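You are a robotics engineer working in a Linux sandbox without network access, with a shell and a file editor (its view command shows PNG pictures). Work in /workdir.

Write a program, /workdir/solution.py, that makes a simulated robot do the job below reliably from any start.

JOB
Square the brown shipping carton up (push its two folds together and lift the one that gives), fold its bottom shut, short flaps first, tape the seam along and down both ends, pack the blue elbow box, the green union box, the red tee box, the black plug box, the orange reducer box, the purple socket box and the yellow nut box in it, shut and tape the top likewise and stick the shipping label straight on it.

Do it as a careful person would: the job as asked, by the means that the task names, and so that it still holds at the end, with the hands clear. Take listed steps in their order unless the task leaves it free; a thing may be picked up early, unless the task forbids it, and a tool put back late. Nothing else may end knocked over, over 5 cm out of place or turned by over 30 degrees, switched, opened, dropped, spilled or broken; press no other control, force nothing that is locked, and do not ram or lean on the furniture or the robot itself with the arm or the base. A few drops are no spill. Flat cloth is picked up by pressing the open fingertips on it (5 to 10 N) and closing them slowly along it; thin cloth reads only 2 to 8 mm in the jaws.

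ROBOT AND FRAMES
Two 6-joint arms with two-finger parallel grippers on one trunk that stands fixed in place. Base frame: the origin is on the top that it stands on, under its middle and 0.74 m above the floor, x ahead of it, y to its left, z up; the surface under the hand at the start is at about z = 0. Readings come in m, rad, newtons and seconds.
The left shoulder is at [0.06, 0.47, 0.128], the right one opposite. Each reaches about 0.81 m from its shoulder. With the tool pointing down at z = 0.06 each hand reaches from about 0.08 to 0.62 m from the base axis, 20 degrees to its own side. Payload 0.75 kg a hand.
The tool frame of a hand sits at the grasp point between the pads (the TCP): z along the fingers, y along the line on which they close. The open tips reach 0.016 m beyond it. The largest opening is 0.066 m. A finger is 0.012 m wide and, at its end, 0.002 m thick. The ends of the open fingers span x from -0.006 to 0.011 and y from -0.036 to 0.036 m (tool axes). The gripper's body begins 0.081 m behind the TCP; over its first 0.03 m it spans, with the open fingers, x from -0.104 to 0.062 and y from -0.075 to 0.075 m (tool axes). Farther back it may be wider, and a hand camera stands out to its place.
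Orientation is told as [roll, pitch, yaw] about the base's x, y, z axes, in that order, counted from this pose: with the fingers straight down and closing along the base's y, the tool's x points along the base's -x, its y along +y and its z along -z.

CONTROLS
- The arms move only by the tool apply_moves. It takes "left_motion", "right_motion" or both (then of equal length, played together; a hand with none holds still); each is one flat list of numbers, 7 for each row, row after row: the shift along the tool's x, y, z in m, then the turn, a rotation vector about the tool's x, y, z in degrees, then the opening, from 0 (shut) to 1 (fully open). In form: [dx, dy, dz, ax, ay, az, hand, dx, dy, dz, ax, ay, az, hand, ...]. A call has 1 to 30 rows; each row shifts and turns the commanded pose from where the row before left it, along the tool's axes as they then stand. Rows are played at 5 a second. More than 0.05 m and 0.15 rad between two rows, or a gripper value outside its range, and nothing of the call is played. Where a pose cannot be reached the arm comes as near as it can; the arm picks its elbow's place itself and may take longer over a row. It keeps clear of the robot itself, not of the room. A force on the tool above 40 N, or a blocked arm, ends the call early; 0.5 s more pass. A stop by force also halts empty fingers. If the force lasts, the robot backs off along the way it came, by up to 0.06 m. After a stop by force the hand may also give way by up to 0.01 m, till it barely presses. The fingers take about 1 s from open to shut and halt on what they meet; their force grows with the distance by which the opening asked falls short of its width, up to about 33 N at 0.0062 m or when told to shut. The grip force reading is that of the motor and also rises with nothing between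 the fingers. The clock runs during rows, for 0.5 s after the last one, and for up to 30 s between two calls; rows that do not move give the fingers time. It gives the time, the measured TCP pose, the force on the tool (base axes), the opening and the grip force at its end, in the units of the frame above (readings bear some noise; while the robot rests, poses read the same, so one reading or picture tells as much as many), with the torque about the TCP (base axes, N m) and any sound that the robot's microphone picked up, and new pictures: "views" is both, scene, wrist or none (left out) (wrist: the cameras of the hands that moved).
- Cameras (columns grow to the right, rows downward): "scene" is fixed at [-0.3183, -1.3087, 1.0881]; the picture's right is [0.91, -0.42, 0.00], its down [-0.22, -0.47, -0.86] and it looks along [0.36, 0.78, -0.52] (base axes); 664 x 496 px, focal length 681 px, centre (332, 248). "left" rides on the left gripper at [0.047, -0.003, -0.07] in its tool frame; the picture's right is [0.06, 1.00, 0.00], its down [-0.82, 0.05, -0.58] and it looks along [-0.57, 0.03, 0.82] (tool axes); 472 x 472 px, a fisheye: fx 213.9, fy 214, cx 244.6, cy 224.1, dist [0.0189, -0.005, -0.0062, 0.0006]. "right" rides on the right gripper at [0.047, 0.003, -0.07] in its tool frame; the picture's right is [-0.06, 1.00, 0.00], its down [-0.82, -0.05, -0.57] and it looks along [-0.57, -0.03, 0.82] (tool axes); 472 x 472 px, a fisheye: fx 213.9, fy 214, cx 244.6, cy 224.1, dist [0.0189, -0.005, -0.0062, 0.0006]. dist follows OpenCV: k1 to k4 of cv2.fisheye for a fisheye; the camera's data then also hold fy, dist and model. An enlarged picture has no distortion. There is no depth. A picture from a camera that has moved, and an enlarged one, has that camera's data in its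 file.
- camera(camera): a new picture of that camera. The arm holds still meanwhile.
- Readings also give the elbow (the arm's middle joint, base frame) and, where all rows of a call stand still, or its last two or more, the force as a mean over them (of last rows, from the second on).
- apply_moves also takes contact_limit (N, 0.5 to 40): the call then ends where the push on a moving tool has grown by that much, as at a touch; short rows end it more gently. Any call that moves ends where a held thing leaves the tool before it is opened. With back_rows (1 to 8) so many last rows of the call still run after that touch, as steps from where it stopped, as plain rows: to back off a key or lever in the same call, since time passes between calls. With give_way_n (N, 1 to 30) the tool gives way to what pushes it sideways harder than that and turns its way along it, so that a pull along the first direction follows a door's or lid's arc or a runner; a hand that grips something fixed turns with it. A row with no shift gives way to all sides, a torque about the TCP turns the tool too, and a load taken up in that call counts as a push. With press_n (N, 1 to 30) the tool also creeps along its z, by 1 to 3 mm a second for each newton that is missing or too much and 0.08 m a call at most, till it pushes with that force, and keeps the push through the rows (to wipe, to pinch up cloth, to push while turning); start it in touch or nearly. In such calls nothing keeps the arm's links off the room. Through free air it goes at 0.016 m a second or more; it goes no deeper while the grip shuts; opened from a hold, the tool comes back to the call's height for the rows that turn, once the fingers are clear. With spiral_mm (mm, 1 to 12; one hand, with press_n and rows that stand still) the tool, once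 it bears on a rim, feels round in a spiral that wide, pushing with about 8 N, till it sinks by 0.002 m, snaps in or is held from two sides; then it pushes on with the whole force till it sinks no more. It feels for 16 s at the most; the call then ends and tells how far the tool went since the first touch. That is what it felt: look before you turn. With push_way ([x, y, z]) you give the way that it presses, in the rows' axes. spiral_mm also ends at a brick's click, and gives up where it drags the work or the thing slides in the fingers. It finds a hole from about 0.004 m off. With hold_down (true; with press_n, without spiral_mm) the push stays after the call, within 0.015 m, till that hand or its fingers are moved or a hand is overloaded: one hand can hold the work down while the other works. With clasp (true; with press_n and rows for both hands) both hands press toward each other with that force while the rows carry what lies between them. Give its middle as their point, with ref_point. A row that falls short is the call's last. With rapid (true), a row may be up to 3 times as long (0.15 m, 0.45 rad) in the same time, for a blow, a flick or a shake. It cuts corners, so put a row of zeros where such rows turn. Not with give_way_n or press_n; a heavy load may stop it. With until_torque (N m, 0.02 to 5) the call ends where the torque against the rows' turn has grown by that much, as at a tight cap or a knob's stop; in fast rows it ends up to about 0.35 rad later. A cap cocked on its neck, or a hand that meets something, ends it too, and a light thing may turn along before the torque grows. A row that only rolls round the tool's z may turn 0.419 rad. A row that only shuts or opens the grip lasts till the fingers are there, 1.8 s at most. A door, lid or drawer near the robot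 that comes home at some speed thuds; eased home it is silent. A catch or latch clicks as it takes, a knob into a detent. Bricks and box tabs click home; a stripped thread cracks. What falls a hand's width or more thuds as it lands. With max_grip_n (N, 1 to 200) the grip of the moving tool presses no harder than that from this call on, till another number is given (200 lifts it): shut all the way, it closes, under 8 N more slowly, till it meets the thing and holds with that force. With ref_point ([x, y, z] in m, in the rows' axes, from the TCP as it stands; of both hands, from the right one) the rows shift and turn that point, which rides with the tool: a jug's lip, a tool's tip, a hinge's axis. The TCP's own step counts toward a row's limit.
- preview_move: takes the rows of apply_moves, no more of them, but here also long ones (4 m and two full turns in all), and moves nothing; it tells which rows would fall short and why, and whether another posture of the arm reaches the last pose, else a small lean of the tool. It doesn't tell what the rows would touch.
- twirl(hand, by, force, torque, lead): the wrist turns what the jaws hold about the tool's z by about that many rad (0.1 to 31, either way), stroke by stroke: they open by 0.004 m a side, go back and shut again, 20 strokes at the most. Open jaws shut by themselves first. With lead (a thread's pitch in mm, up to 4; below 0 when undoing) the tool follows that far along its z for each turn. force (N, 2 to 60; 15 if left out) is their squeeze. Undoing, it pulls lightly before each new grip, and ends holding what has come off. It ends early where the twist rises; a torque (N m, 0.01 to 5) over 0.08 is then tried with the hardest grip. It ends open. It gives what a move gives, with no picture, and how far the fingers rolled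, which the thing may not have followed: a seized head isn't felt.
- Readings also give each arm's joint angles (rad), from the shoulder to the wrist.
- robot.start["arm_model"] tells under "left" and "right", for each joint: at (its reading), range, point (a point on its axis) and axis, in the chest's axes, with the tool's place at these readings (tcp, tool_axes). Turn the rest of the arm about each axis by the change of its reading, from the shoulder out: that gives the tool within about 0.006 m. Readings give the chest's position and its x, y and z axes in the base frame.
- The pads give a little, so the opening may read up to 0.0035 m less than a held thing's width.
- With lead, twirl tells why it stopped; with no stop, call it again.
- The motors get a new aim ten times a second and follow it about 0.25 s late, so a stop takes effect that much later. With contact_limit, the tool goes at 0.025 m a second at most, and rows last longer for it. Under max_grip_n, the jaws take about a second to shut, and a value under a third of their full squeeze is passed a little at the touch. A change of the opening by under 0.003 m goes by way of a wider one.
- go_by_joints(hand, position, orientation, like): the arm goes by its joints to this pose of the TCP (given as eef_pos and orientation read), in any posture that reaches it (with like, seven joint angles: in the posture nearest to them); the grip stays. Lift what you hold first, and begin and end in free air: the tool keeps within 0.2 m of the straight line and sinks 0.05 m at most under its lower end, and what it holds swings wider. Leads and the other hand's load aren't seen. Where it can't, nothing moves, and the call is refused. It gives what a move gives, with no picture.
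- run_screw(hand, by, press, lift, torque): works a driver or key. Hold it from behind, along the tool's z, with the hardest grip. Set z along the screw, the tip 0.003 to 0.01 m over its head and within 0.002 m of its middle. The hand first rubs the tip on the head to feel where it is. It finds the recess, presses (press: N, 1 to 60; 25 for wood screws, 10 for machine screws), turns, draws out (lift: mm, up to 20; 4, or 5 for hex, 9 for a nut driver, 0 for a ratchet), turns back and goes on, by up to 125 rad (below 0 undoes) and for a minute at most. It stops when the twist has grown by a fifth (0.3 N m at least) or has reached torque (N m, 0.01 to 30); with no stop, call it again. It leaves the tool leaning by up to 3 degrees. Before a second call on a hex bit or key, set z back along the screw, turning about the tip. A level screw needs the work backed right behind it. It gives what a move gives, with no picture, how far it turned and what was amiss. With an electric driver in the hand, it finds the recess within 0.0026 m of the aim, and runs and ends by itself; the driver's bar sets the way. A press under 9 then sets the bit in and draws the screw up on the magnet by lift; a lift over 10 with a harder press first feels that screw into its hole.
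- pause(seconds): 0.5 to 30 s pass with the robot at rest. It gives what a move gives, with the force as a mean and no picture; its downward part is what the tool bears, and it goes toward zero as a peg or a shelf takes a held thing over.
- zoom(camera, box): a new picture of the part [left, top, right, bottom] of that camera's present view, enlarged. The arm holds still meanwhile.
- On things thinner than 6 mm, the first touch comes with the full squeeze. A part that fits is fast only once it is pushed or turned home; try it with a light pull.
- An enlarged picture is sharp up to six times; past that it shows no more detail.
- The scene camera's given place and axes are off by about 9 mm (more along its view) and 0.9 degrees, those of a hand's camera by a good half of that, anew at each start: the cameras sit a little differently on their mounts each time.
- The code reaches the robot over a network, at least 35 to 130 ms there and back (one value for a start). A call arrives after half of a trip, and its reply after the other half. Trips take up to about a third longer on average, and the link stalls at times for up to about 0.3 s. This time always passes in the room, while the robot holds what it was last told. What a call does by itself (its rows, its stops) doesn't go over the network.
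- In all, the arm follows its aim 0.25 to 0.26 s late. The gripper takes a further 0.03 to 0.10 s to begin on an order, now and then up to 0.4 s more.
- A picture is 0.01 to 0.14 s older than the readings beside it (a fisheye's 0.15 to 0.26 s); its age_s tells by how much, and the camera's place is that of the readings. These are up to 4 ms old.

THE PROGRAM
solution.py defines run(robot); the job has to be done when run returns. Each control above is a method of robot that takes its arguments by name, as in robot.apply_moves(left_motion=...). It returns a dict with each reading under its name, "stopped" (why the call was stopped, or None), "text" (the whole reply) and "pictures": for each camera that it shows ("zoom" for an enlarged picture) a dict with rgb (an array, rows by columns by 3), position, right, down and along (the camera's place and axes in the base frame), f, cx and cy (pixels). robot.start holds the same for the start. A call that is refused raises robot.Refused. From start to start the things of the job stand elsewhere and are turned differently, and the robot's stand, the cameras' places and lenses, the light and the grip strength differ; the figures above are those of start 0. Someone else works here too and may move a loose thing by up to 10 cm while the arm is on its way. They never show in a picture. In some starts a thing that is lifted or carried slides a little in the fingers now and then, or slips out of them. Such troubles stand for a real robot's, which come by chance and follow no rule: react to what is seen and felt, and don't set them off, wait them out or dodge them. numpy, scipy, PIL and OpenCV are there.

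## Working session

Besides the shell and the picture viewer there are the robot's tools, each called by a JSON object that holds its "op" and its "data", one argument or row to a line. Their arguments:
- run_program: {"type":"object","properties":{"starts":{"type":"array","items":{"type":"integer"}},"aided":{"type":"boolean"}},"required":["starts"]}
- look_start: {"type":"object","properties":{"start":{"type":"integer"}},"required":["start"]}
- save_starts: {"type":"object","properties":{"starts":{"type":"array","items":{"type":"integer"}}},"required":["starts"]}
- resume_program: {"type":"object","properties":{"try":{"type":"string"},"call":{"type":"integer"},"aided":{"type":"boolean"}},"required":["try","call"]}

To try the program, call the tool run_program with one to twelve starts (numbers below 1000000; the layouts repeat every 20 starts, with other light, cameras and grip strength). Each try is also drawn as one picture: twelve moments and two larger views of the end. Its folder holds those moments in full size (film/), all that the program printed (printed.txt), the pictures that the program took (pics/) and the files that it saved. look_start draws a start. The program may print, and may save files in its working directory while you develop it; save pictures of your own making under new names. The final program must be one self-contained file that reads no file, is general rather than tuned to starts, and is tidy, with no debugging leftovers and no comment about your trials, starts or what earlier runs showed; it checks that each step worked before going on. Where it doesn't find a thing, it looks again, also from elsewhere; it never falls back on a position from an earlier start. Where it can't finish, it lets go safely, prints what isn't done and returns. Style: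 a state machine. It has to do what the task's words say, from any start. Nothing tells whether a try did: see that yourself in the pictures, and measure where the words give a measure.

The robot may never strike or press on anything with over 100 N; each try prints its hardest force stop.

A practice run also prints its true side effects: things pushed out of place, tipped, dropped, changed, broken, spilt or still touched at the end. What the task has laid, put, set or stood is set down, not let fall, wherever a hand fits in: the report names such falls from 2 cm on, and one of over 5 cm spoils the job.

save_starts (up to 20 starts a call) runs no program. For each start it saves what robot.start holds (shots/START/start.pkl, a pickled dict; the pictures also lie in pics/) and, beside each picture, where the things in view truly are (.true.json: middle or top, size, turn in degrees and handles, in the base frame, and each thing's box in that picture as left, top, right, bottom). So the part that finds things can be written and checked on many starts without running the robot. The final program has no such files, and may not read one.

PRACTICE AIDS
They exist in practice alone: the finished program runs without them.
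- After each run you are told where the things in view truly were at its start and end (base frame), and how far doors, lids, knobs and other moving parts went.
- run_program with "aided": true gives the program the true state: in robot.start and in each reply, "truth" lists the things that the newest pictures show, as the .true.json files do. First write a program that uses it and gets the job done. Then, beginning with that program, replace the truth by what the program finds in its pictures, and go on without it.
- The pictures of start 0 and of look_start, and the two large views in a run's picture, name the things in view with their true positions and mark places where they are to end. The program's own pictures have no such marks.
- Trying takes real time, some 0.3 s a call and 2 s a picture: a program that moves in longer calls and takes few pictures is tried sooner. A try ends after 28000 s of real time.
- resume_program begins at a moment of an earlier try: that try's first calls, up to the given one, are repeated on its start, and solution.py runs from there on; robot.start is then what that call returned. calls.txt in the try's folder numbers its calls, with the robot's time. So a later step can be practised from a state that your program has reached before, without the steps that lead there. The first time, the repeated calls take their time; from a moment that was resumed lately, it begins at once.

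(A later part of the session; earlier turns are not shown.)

```bash
cd /workdir; ls; wc -l src/*.py dev/*.py; cat build.sh
```

```text
__pycache__
build.sh
dev
pics
runs
shots
solution.py
src
start0
tmp
   100 src/a_geometry.py
   117 src/b_arm.py
   169 src/c_things.py
   160 src/d_belief.py
   385 src/e_view.py
   400 src/f_arms.py
   186 src/g_eyes.py
   173 src/h_handwork.py
    83 src/i_survey.py
   166 src/j_boxes.py
   231 src/k_squaring.py
    54 src/y_job.py
   168 src/z_dev.py
    19 dev/a1.py
    59 dev/a2.py
    29 dev/a3.py
   208 dev/base.py
   228 dev/cartlib.py
     9 dev/coll.py
    20 dev/dims.py
    29 dev/e1.py
    19 dev/e10.py
    27 dev/e11.py
    26 dev/e12.py
    25 dev/e13.py
    14 dev/e14.py
     7 dev/e15.py
     3 dev/e16.py
    13 dev/e17.py
    14 dev/e18.py
    20 dev/e19.py
    28 dev/e2.py
    16 dev/e20.py
     5 dev/e21.py
    14 dev/e22.py
     3 dev/e23.py
     9 dev/e24.py
     7 dev/e25.py
     3 dev/e26.py
    12 dev/e27.py
    15 dev/e28.py
    17 dev/e29.py
    29 dev/e3.py
    21 dev/e30.py
    14 dev/e4.py
    16 dev/e5.py
    20 dev/e6.py
    13 dev/e7.py
    16 dev/e8.py
    12 dev/e9.py
     2 dev/ed.py
    43 dev/extra.py
    80 dev/gunlib.py
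    16 dev/head.py
    24 dev/ident.py
    22 dev/lib.py
    23 dev/mock.py
    51 dev/mock2.py
    17 dev/mock_extra.py
    17 dev/mont.py
    21 dev/pnp.py
    25 dev/top.py
  3772 total
#!/bin/bash
# build.sh [dev]
cd /workdir
if [ "$1" = dev ]; then (echo "import os; os.environ['OPENBLAS_NUM_THREADS']='1'"; cat src/[a-z]_*.py) > solution.py; else cat src/[a-y]_*.py > solution.py; fi
python3 -m py_compile solution.py && wc -l solution.py
```

```bash
cd /workdir; cat src/a_geometry.py src/b_arm.py src/c_things.py src/d_belief.py
```

```text
"""Set up, tape, pack, close and label a shipping carton with two arms.

The job is a state machine (class Job). It rests on three layers:
  Belief and Eyes  keep one Gaussian estimate of the things, the cameras' mounts and the
                   arms' reading errors, and refine it by fitting model edges to pictures;
  Arms             moves the true fingertips, and plans joint paths round all that is known;
  the skills       each do one piece of handwork and are checked by looking afterwards.
Lengths are in metres; angles in the skills are in degrees, elsewhere in radians.
"""
import collections
import itertools

import cv2
import numpy as np

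cv2.setNumThreads(1)

DEG = np.pi / 180
X, Y, Z = np.eye(3)
FLAT = np.array([1.0, 1.0, 0.0])
HANDS = ("left", "right")
SIDE = {"left": 1, "right": -1}
OTHER = {"left": "right", "right": "left"}


class Trouble(Exception):
    """A step could not be done as planned."""


class Slipped(Trouble):
    """A thing has left the fingers."""

    def __init__(self, name):
        super().__init__(f"the {name} slipped out of the fingers")
        self.name = name


class NoPath(Trouble):
    """The planner found no way between two postures."""


# ---------------------------------------------------------------- geometry

def norm(v):
    return float(np.linalg.norm(v))


def unit(v):
    v = np.asarray(v, float)
    return v / (np.linalg.norm(v, axis=-1, keepdims=True) + 1e-12)


def wrap(angle, period=2 * np.pi):
    return (angle + period / 2) % period - period / 2


def rot(vector):
    return cv2.Rodrigues(np.asarray(vector, float))[0]


def rotvec(R):
    return cv2.Rodrigues(np.ascontiguousarray(R))[0].ravel()


def turn(axis, angle):
    """Rotation about base axis 0, 1 or 2; an array of angles gives an array of matrices."""
    c, s = np.cos(angle), np.sin(angle)
    i, j = (axis + 1) % 3, (axis + 2) % 3
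    R = np.zeros(np.shape(angle) + (3, 3))
    R[..., axis, axis] = 1
    R[..., i, i] = R[..., j, j] = c
    R[..., j, i], R[..., i, j] = s, -s
    return R


def cross(a, b):
    return np.array([a[1] * b[2] - a[2] * b[1], a[2] * b[0] - a[0] * b[2], a[0] * b[1] - a[1] * b[0]])


def frame(z, y):
    """Tool axes with the fingers along z, closing as nearly as possible along y."""
    z = unit(z)
    y = unit(y - z * (y @ z))
    return np.column_stack([cross(y, z), y, z])


def heading(azimuth, pitch=0.0):
    """Unit vector of an azimuth and a downward pitch, both in degrees."""
    a, p = azimuth * DEG, pitch * DEG
    return np.array([np.cos(a) * np.cos(p), np.sin(a) * np.cos(p), -np.sin(p)])


def azimuth_of(v):
    return np.arctan2(v[1], v[0]) / DEG


def ramp(value, zero, one):
    return np.clip((value - zero) / (one - zero), 0, 1)


# ---------------------------------------------------------------- arm model

ELBOW_AT = np.array([0.0596, 0.0, 0.3])
UPPER_ARM, FOREARM, HAND_LENGTH = norm(ELBOW_AT), 0.3, 0.1997
ELBOW_BEND = np.arctan2(ELBOW_AT[0], ELBOW_AT[2])
JOINT_AXES = (2, 1, 1, 2, 1, 2)
JOINT_LOW = np.array([-3.054, -1.815, 0.035, -3.054, -1.832, -3.054])
JOINT_HIGH = np.array([3.054, 1.2217, 3.106, 3.054, 2.199, 3.054])
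SHOULDER = {h: np.array([0.06, 0.47 * SIDE[h], 0.128]) for h in HANDS}
FINGERS_DOWN = np.diag([-1.0, 1.0, -1.0])
HALF_ROLL = np.diag([-1.0, -1.0, 1.0])
TIP = 0.016
FULL_OPENING = 0.066


def links(hand, q):
    """Elbow, wrist, TCP and the frame after each joint, for one posture or an array of them."""
    q = np.asarray(q, float)
    frames = [turn(2, q[..., 0])]
    for j in range(1, 6):
        frames.append(frames[-1] @ turn(JOINT_AXES[j], q[..., j]))
    elbow = SHOULDER[hand] + frames[1] @ ELBOW_AT
    wrist = elbow + FOREARM * frames[2][..., 2]
    return elbow, wrist, wrist + HAND_LENGTH * frames[5][..., 2], frames


def forward(hand, q):
    _, _, tcp, frames = links(hand, q)
    return tcp, frames[5]


def postures(hand, p, R):
    """The two postures (wrist bent either way) that give a TCP pose; none if out of reach."""
    w = p - HAND_LENGTH * R[:, 2] - SHOULDER[hand]
    out, dist = np.hypot(w[0], w[1]), norm(w)
    if not 0.08 < dist < UPPER_ARM + FOREARM:
        return []
    bend = np.arccos((dist ** 2 - UPPER_ARM ** 2 - FOREARM ** 2) / (2 * UPPER_ARM * FOREARM))
    swing = np.arctan2(w[1], w[0])
    lift = (np.arctan2(out, w[2]) - ELBOW_BEND
            - np.arctan2(FOREARM * np.sin(bend), UPPER_ARM + FOREARM * np.cos(bend)))
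    arm = [swing, lift, bend + ELBOW_BEND]
    M = (turn(2, swing) @ turn(1, lift + arm[2])).T @ R
    a, b, c = np.arctan2(M[1, 2], M[0, 2]), np.arccos(min(1, max(-1, M[2, 2]))), np.arctan2(M[2, 1], -M[2, 0])
    return [np.array(arm + [a, b, c]), np.array(arm + [wrap(a + np.pi), -b, wrap(c + np.pi)])]


def inverse(hand, p, R, near):
    return min(postures(hand, p, R), key=lambda q: np.abs(q - near).sum(), default=None)


def joint_margin(q):
    return np.minimum(q - JOINT_LOW, JOINT_HIGH - q).min(axis=-1)


def gravity_torques(hand, q, load=0.0):
    elbow, wrist, tcp, frames = links(hand, q)
    R, shoulder = frames[5], SHOULDER[hand]
    masses = [(0.8, (shoulder + elbow) / 2, 1), (0.7, (elbow + wrist) / 2, 2),
              (0.9, wrist + R @ [-0.01, 0, 0.08], 5), (load, tcp + R @ [0.07, 0, -0.03], 5)]
    torques = np.zeros(6)
    for j, pivot in enumerate((shoulder, shoulder, elbow, wrist, wrist, wrist)):
        moment = sum(mass * (centre - pivot) for mass, centre, last in masses if last >= j)
        axis = frames[j][:, JOINT_AXES[j]]
        torques[j] = 9.81 * (moment[0] * axis[1] - moment[1] * axis[0])
    return torques


def joint_lag(torques, way):
    """How far the joints come to rest from their aim, by load and last direction of travel."""
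    t = torques
    rising = np.array([-4, -4.3 + t[1], -6.5 + 0.83 * t[2], -5, -5.5 + 6 * t[4], -4.5])
    falling = np.array([4, 11.1 + 4.7 * t[1], 1.2 + 3.8 * t[2], 5, 5.8 + 6 * t[4], 4.2])
    return (rising * (1 + way) + falling * (1 - way)) / 2000


FINGER_BALLS = np.array([[0.004, 0.002, 0.010, 0.006], [0.004, 0.007, -0.008, 0.011],
                         [0.004, 0.015, -0.032, 0.018], [0.004, 0.021, -0.06, 0.023]])
BODY_BALLS = np.array([[0, 0.055, -0.1, 0.021], [0, -0.055, -0.1, 0.021], [0, 0.02, -0.104, 0.025],
                       [0, -0.02, -0.104, 0.025], [0.044, 0, -0.088, 0.019], [-0.045, 0, -0.11, 0.027],
                       [-0.079, 0, -0.108, 0.026], [0, 0, -0.148, 0.037]])
UPPER_BALLS, ARM_BALLS, FINGERS, LOAD = 3, 10, slice(10, 18), slice(26, None)


def arm_balls(hand, q, opening, carried=()):
    """Balls (x, y, z, radius) that cover an arm, its hand and what it holds, for an array of postures."""
    elbow, wrist, tcp, frames = links(hand, np.atleast_2d(q))
    own = np.vstack([FINGER_BALLS, FINGER_BALLS * [1, -1, 1, 1], BODY_BALLS, *carried])
    apart = np.outer(np.r_[[0.5] * 4, [-0.5] * 4, np.zeros(len(own) - 8)], Y)
    local = own[:, :3] + np.reshape(opening, (-1, 1, 1)) * apart
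    centres = [SHOULDER[hand] + t * frames[1][..., 2] for t in (0.09, 0.16, 0.23)]
    centres += [elbow + frames[1] @ [-0.04, side, 0] for side in (-0.022, 0.022)]
    centres += [elbow + t * (wrist - elbow) for t in np.linspace(0.12, 1, 5)]
    centres = np.concatenate([np.stack(centres, axis=1), tcp[:, None] + local @ frames[5].transpose(0, 2, 1)], axis=1)
    radii = np.r_[0.03, 0.028, 0.028, 0.04, 0.04, 0.04, 0.033, 0.033, 0.036, 0.04, own[:, 3]]
    return np.concatenate([centres, np.broadcast_to(radii[:, None], centres.shape[:2] + (1,))], axis=2)


def ball_gaps(a, b):
    """Least gap between two sets of balls, per posture."""
    gaps = np.linalg.norm(a[:, :, None, :3] - b[:, None, :, :3], axis=3) - a[:, :, None, 3] - b[:, None, :, 3]
    return gaps.min(axis=(1, 2))


def read_pose(reply, hand):
    roll, pitch, yaw = reply[hand + "_orientation"]
    R = turn(2, yaw) @ turn(1, pitch) @ turn(0, roll) @ FINGERS_DOWN
    return np.array(reply[hand + "_eef_pos"], float), R


def read_joints(reply, hand):
    q = np.array(reply[hand + "_joint angles"], float)[[0, 1, 3, 4, 5, 6]]
    if hand == "left":
        q[[0, 3, 5]] *= -1
    return q


# ---------------------------------------------------------------- models of the things

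class Solid:
    """A convex body between a lower and an upper outline, both counter-clockwise about its z."""

    def __init__(self, low, high, colour):
        low, high = np.array(low, float), np.array(high, float)
        k = len(low)
        i = np.arange(k)
        following = (i + 1) % k
        self.normals = np.vstack([unit(np.cross(low[following] - low, high - low)), -Z, Z])
        self.offsets = (self.normals * np.vstack([low, low[0], high[0]])).sum(axis=1)
        self.corners = np.vstack([low, high])
        self.starts = np.vstack([low, low, high])
        self.ends = np.vstack([high, low[following], high[following]])
        self.faces = np.column_stack([np.r_[i, i, i], np.r_[(i - 1) % k, np.full(k, k), np.full(k, k + 1)]])
        self.drawn = np.ones(3 * k, bool)
        self.half = np.abs(self.corners).max(axis=0)
        self.colour = colour

    def hit(self, origin, rays):
        """How far each ray runs before it enters the solid (inf if it misses), and through which face."""
        slope = rays @ self.normals.T
        slope[np.abs(slope) < 1e-9] = 1e-9
        t = (self.offsets - self.normals @ origin) / slope
        entering = np.where(slope < 0, t, -np.inf)
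        face = entering.argmax(axis=1)
        enter = entering[np.arange(len(rays)), face]
        leave = np.where(slope > 0, t, np.inf).min(axis=1)
        return np.where((enter < leave) & (enter > 0), enter, np.inf), face


def rectangle(x0, x1, y0, y1, z):
    return [(x0, y0, z), (x1, y0, z), (x1, y1, z), (x0, y1, z)]


def cuboid(x, y, z, colour, drawn=True):
    solid = Solid(*(rectangle(-x / 2, x / 2, -y / 2, y / 2, level) for level in (-z / 2, z / 2)), colour)
    solid.drawn[:] = drawn
    return solid


def cylinder(radius, length, colour, sides=20):
    ring = radius * turn(2, np.arange(sides) * 2 * np.pi / sides)[:, :, 0]
    return Solid(ring - length / 2 * Z, ring + length / 2 * Z, colour)


def attitude(state):
    """Axes of a state that begins x, y, z, yaw, roll, pitch."""
    return turn(2, state[3]) @ turn(1, state[5]) @ turn(0, state[4])


def as_state(p, R):
    return np.r_[p, np.arctan2(R[1, 0], R[0, 0]), np.arctan2(R[2, 1], R[2, 2]), -np.arcsin(np.clip(R[2, 0], -1, 1))]


class Rigid:
    """Solids fixed to one another; the state is x, y, z, yaw, roll, pitch."""

    def __init__(self, *parts):
        self.solids = [solid for solid, _ in parts]
        self.places = np.array([place for _, place in parts], float)

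    def place(self, state):
        R = attitude(state)
        return np.repeat(R[None], len(self.solids), axis=0), state[:3] + self.places @ R.T


LENGTH, WIDTH, CARD, FLAP = 0.22, 0.15, 0.004, 0.075
LONG_HINGE, SHORT_HINGE = 0.0507, 0.047
SKEW, UPPER, LOWER = 6, 7, 11
FRONT, RIGHT, BACK, LEFT = range(4)
ON_FLAPS, ON_BOTTOM = LONG_HINGE + FLAP, LONG_HINGE + CARD / 2


class Carton:
    """Four hinged walls and eight flaps.

    The state goes on with the angle between the front and the end walls, and the folds of the
    upper and the lower flaps (inward is positive) in the order front, right, back, left.
    The carton's x runs along the seam and its z toward the upper flaps.
    """

    def __init__(self):
        self.hinges = np.array([LONG_HINGE, SHORT_HINGE] * 2)
        walls = [cuboid(span, CARD, 2 * h, "card") for span, h in zip([LENGTH, WIDTH] * 2, self.hinges)]
        flaps = [cuboid(span, CARD, FLAP, "card") for span in [LENGTH, WIDTH - 0.006] * 2]
        self.solids = walls + flaps + flaps

    @staticmethod
    def folds(skew):
        across = WIDTH / 2 * np.array([np.cos(skew), np.sin(skew), 0])
        return np.array([i * LENGTH / 2 * X + j * across for i, j in ((-1, -1), (1, -1), (1, 1), (-1, 1))])

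    def place(self, state):
        folds = self.folds(state[SKEW])
        following = folds[[1, 2, 3, 0]]
        along = unit(following - folds)
        inward = np.column_stack([-along[:, 1], along[:, 0], np.zeros(4)])
        middles = (folds + following) / 2 - CARD / 2 * inward
        axes, centres = [np.stack([along, inward, np.tile(Z, (4, 1))], axis=2)], [middles]
        for first, up in ((UPPER, 1), (LOWER, -1)):
            c, s = np.cos(state[first:first + 4, None]), np.sin(state[first:first + 4, None])
            outward = c * up * Z + s * inward
            axes.append(np.stack([up * along, c * inward - s * up * Z, outward], axis=2))
            centres.append(middles + up * self.hinges[:, None] * Z + FLAP / 2 * outward)
        R = attitude(state)
        return R @ np.concatenate(axes), state[:3] + np.concatenate(centres) @ R.T


class Fingers:
    """A hand's two fingers in its tool frame; the state is the opening."""

    def __init__(self):
        self.solids = []
        for side in (1, -1):
            root, middle, end = ((x0, x1, *sorted((-0.001 * side, y * side))) for x0, x1, y in
                                 ((-0.022, 0.03, 0.055), (-0.008, 0.016, 0.021), (-0.0005, 0.009, 0.001)))
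            front = Solid(rectangle(*middle, -0.02), rectangle(*end, 0.02), "black")
            rear = Solid(rectangle(*root, -0.025), rectangle(*middle, 0.025), "black")
            front.drawn[4:8] = rear.drawn[:] = False
            self.solids += [front, rear]

    @staticmethod
    def place(state):
        y = state[0] / 2 + 0.001
        return np.array([np.eye(3)] * 4), np.array([(0, s * y, TIP - back) for s in (1, -1) for back in (0.02, 0.065)])


BOXES = ("blue", "green", "red", "black", "orange", "purple", "yellow")
BOX_SIZE = np.array([0.06, 0.042, 0.036])
FEEDER_SIZE, LABEL_ON_FEEDER = np.array([0.117, 0.1065, 0.073]), np.array([0, -0.026, 0.039])
LABEL_WIDTH, LABEL_LENGTH = 0.076, 0.114
ROLL, ROLLER = np.array([0.035, 0.0095, 0]), np.array([0.1415, -0.0495, 0])
ROLLER_RADIUS, GUN_WIDTH = 0.012, 0.058

MODELS = {name: Rigid((cuboid(*BOX_SIZE, name), (0, 0, 0))) for name in BOXES}
MODELS["carton"] = Carton()
MODELS["left fingers"] = MODELS["right fingers"] = Fingers()
MODELS["feeder"] = Rigid((cuboid(*FEEDER_SIZE, "slate"), (0, 0.0043, 0)),
                         (cuboid(LABEL_WIDTH, LABEL_LENGTH, 0.001, "paper"), LABEL_ON_FEEDER))
MODELS["label"] = Rigid((cuboid(LABEL_WIDTH, LABEL_LENGTH, 0.001, "paper"), (0, 0, 0)))
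MODELS["leaflet"] = Rigid((cuboid(0.1, 0.42, 0.302, "", False), (0.05, 0, 0.156)),
                          (cuboid(0.001, 0.099, 0.067, "card"), (-0.001, -0.1025, 0.0505)),
                          (cuboid(0.001, 0.08, 0.045, "card", False), (-0.001, 0.1, 0.055)),
                          (cuboid(0.001, 0.05, 0.035, "card", False), (-0.001, 0.151, 0.224)))
MODELS["gun"] = Rigid((cuboid(0.1235, 0.024, 0.034, "red"), (-0.092, -0.017, 0)),
                      (cylinder(0.053, 0.048, "tape"), ROLL),
                      (cylinder(0.037, 0.054, "red"), ROLL),
                      (cylinder(ROLLER_RADIUS, 0.052, "black", 12), ROLLER))

THINGS = ("carton", "gun", "feeder", "leaflet", *BOXES, "label")
MASS = {"gun": 0.35, **dict.fromkeys(BOXES, 0.05)}
CARRIED_BALLS = {name: np.array([[-0.013, 0, 0, 0.029], [0.013, 0, 0, 0.029]]) for name in BOXES}
CARRIED_BALLS["label"] = np.array([[0, y, 0, 0.04] for y in (-0.025, 0.025)])
CARRIED_BALLS["gun"] = np.array([[-0.138, -0.017, 0, 0.02], [-0.1, -0.017, 0, 0.02], [*ROLL, 0.057],
                                 [0.1, -0.025, 0, 0.028], *([*ROLLER[:2], z, 0.013] for z in (-0.016, 0.016))])


def fixture(centre, size, lean=0.0):
    return cuboid(*size, ""), turn(1, lean), np.array(centre, float)


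POLE = [fixture((-0.082, 0, 0.36), (0.042, 0.042, 0.68), -0.273), fixture((0, 0, 0.045), (0.09, 0.09, 0.09))]
ARM_BASE = {h: [fixture(SHOULDER[h] - 0.043 * Z, (0.1, 0.1, 0.17)), fixture(SHOULDER[h] - 0.11 * Z, (0.19, 0.19, 0.036)),
                fixture(SHOULDER[h] - [0.14, 0, 0.088], (0.14, 0.11, 0.08))] for h in HANDS}
FIXTURES = POLE + ARM_BASE["left"] + ARM_BASE["right"]


# ---------------------------------------------------------------- estimate

OFFSET, FLEX, DRIFT, BASE, MOUNT = (slice(6 * i, 6 * i + 6) for i in range(5))
ARM_SPREAD = np.r_[np.array([1, 1, 1, 2.5, 2, 2]) * DEG, 0, 0.002, 0.003, 0.01, 0.01, 0.01,
                   np.array([0.08, 0.08, 0.1, 0.15, 0.15, 0.15]) * DEG,
                   [0.5 * DEG] * 3, [0.004] * 3, [0.4 * DEG] * 3, [0.0035] * 3]
CAMERA_AT = {h: np.array([0.047, -0.003 * SIDE[h], -0.0695]) for h in HANDS}
CAMERA_AXES = {h: frame([-0.574, 0.0344 * SIDE[h], 0.818], [-0.819, 0.049 * SIDE[h], -0.575]) for h in HANDS}


def twists(axes, points):
    """Columns (spin, shift at the origin) for turning about each axis through its point."""
    return np.vstack([np.transpose(axes), np.cross(points, axes).T])


def free_twists(R, p):
    """Columns for turning about, and then shifting along, the axes R at the point p."""
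    return np.hstack([twists(R.T, np.tile(p, (3, 1))), np.vstack([np.zeros((3, 3)), R])])


class Belief:
    """One Gaussian over the things' states, the arms' reading errors and the cameras' mounts."""

    def __init__(self):
        self.mean, self.cov, self.slot = np.zeros(0), np.zeros((0, 0)), {}
        self.holder = {}
        self.load = {h: 0.0 for h in HANDS}
        self.read = {h: np.zeros(6) for h in HANDS}
        self.absent = set()
        for name in THINGS:
            size = LOWER + 4 if name == "carton" else 6
            self.set(name, np.zeros(size), np.zeros(size))
        self.absent = set(THINGS)
        for h in HANDS:
            self.set(h, np.zeros(len(ARM_SPREAD)), ARM_SPREAD)
            self.set(h + " fingers", [FULL_OPENING], [0.0003])
            self.holder[h + " fingers"] = h
        self.set("scene", np.zeros(6), [0.8 * DEG] * 3 + [0.009] * 3)

    def __getitem__(self, name):
        return self.mean[self.slot[name]]

    def __contains__(self, name):
        return name in self.slot and name not in self.absent

    def things(self):
        return [name for name in self.slot if name in MODELS and name not in self.absent]

    def set(self, name, values, spread, first=0):
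        """Start a state (or its entries from first on) afresh."""
        if name not in self.slot:
            self.slot[name] = slice(len(self.mean), len(self.mean) + len(values))
            self.mean, self.cov = np.pad(self.mean, (0, len(values))), np.pad(self.cov, (0, len(values)))
        self.absent.discard(name)
        i = self.slot[name].start + first + np.arange(len(values))
        self.mean[i] = values
        self.cov[i, :] = self.cov[:, i] = 0
        self.cov[i, i] = np.square(spread)

    def loosen(self, name, spread, first=0):
        i = self.slot[name].start + first + np.arange(len(spread))
        self.cov[i, i] += np.square(spread)

    def stretch(self, name, direction):
        """Allow for one more unknown change, which moves the first entries of a state together."""
        i = self.slot[name].start + np.arange(len(direction))
        self.cov[np.ix_(i, i)] += np.outer(direction, direction)

    def tie(self, name, eye, twists):
        """A thing found on the bench in one picture is off by as much as that picture's camera."""
        p, i = self[name][:3], self.slot[name].start + np.arange(4)
        shift, sight = np.cross(twists[:3].T, p).T + twists[3:], p - eye
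        G = np.vstack([shift - np.outer(sight / min(sight[2], -0.3 * norm(sight)), shift[2]), twists[2]]) * [[1], [1], [0], [1]]
        shared = G @ self.cov
        self.cov[i, :] += shared
        self.cov[:, i] += shared.T
        self.cov[np.ix_(i, i)] += shared @ G.T

    def take_up(self, name, hand, spread):
        """From now on a thing's state is told in a hand's tool frame."""
        (p, R), (tool_p, tool_R) = self.pose(name), self.tool(hand)
        self.set(name, as_state((p - tool_p) @ tool_R, tool_R.T @ R), spread)
        self.holder[name], self.load[hand] = hand, MASS.get(name, 0.0)

    def let_go(self, name, spread):
        self.set(name, as_state(*self.pose(name)), spread)
        self.load[self.holder.pop(name)] = 0.0

    def held_by(self, hand):
        return next((name for name, holder in self.holder.items() if holder == hand and name in THINGS), None)

    def spread(self, name):
        return np.sqrt(np.diag(self.cov)[self.slot[name]])

    def note_posture(self, hand, q):
        """The part of an arm's error that no model explains fades as its joints travel."""
        keep = np.exp(-np.abs(q - self.read[hand]).sum() / 1.5)
        i = np.arange(len(self.mean))[self.slot[hand]][DRIFT]
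        self.mean[i] *= keep
        self.cov[i, :] *= keep
        self.cov[:, i] *= keep
        self.cov[i, i] += (1 - keep ** 2) * ARM_SPREAD[DRIFT] ** 2
        self.read[hand] = q

    def joint_error(self, hand, q):
        """True minus read joint angles."""
        e = self[hand]
        return e[OFFSET] + e[FLEX] * gravity_torques(hand, q, self.load[hand]) + e[DRIFT]

    def base(self, hand):
        """Turn and shift that take the arm's nominal place to its true one."""
        e = self[hand][BASE]
        R = rot(e[:3])
        return R, SHOULDER[hand] + e[3:] - R @ SHOULDER[hand]

    def true_joints(self, hand):
        return self.read[hand] + self.joint_error(hand, self.read[hand])

    def tool(self, hand):
        """The true pose of a TCP."""
        p, R = forward(hand, self.true_joints(hand))
        base_R, base_p = self.base(hand)
        return base_R @ p + base_p, base_R @ R

    def tool_twists(self, hand):
        """How the true tool moves with every entry of the estimate."""
        elbow, wrist, _, frames = links(hand, self.true_joints(hand))
        joints = twists([F[:, k] for F, k in zip(frames, JOINT_AXES)], [SHOULDER[hand]] * 2 + [elbow] + [wrist] * 3)
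        J = np.zeros((6, len(self.mean)))
        own = J[:, self.slot[hand]]
        own[:, OFFSET] = own[:, DRIFT] = joints
        own[:, FLEX] = joints * gravity_torques(hand, self.read[hand], self.load[hand])
        own[:, BASE] = free_twists(np.eye(3), SHOULDER[hand])
        return J

    def parts(self, name, state=None):
        """Axes and centres of a thing's solids in the base frame."""
        axes, centres = MODELS[name].place(self[name] if state is None else state)
        if name in self.holder:
            p, R = self.tool(self.holder[name])
            return R @ axes, p + centres @ R.T
        return axes, centres

    def pose(self, name):
        p, R = self[name][:3].copy(), attitude(self[name])
        if name in self.holder:
            tool_p, tool_R = self.tool(self.holder[name])
            return tool_p + tool_R @ p, tool_R @ R
        return p, R

    def solids(self, names):
        return [part for name in names for part in zip(MODELS[name].solids, *self.parts(name))]

    def snapshot(self):
        return self.mean.copy(), self.cov.copy()

    def restore(self, snapshot):
        self.mean, self.cov = snapshot[0].copy(), snapshot[1].copy()
```

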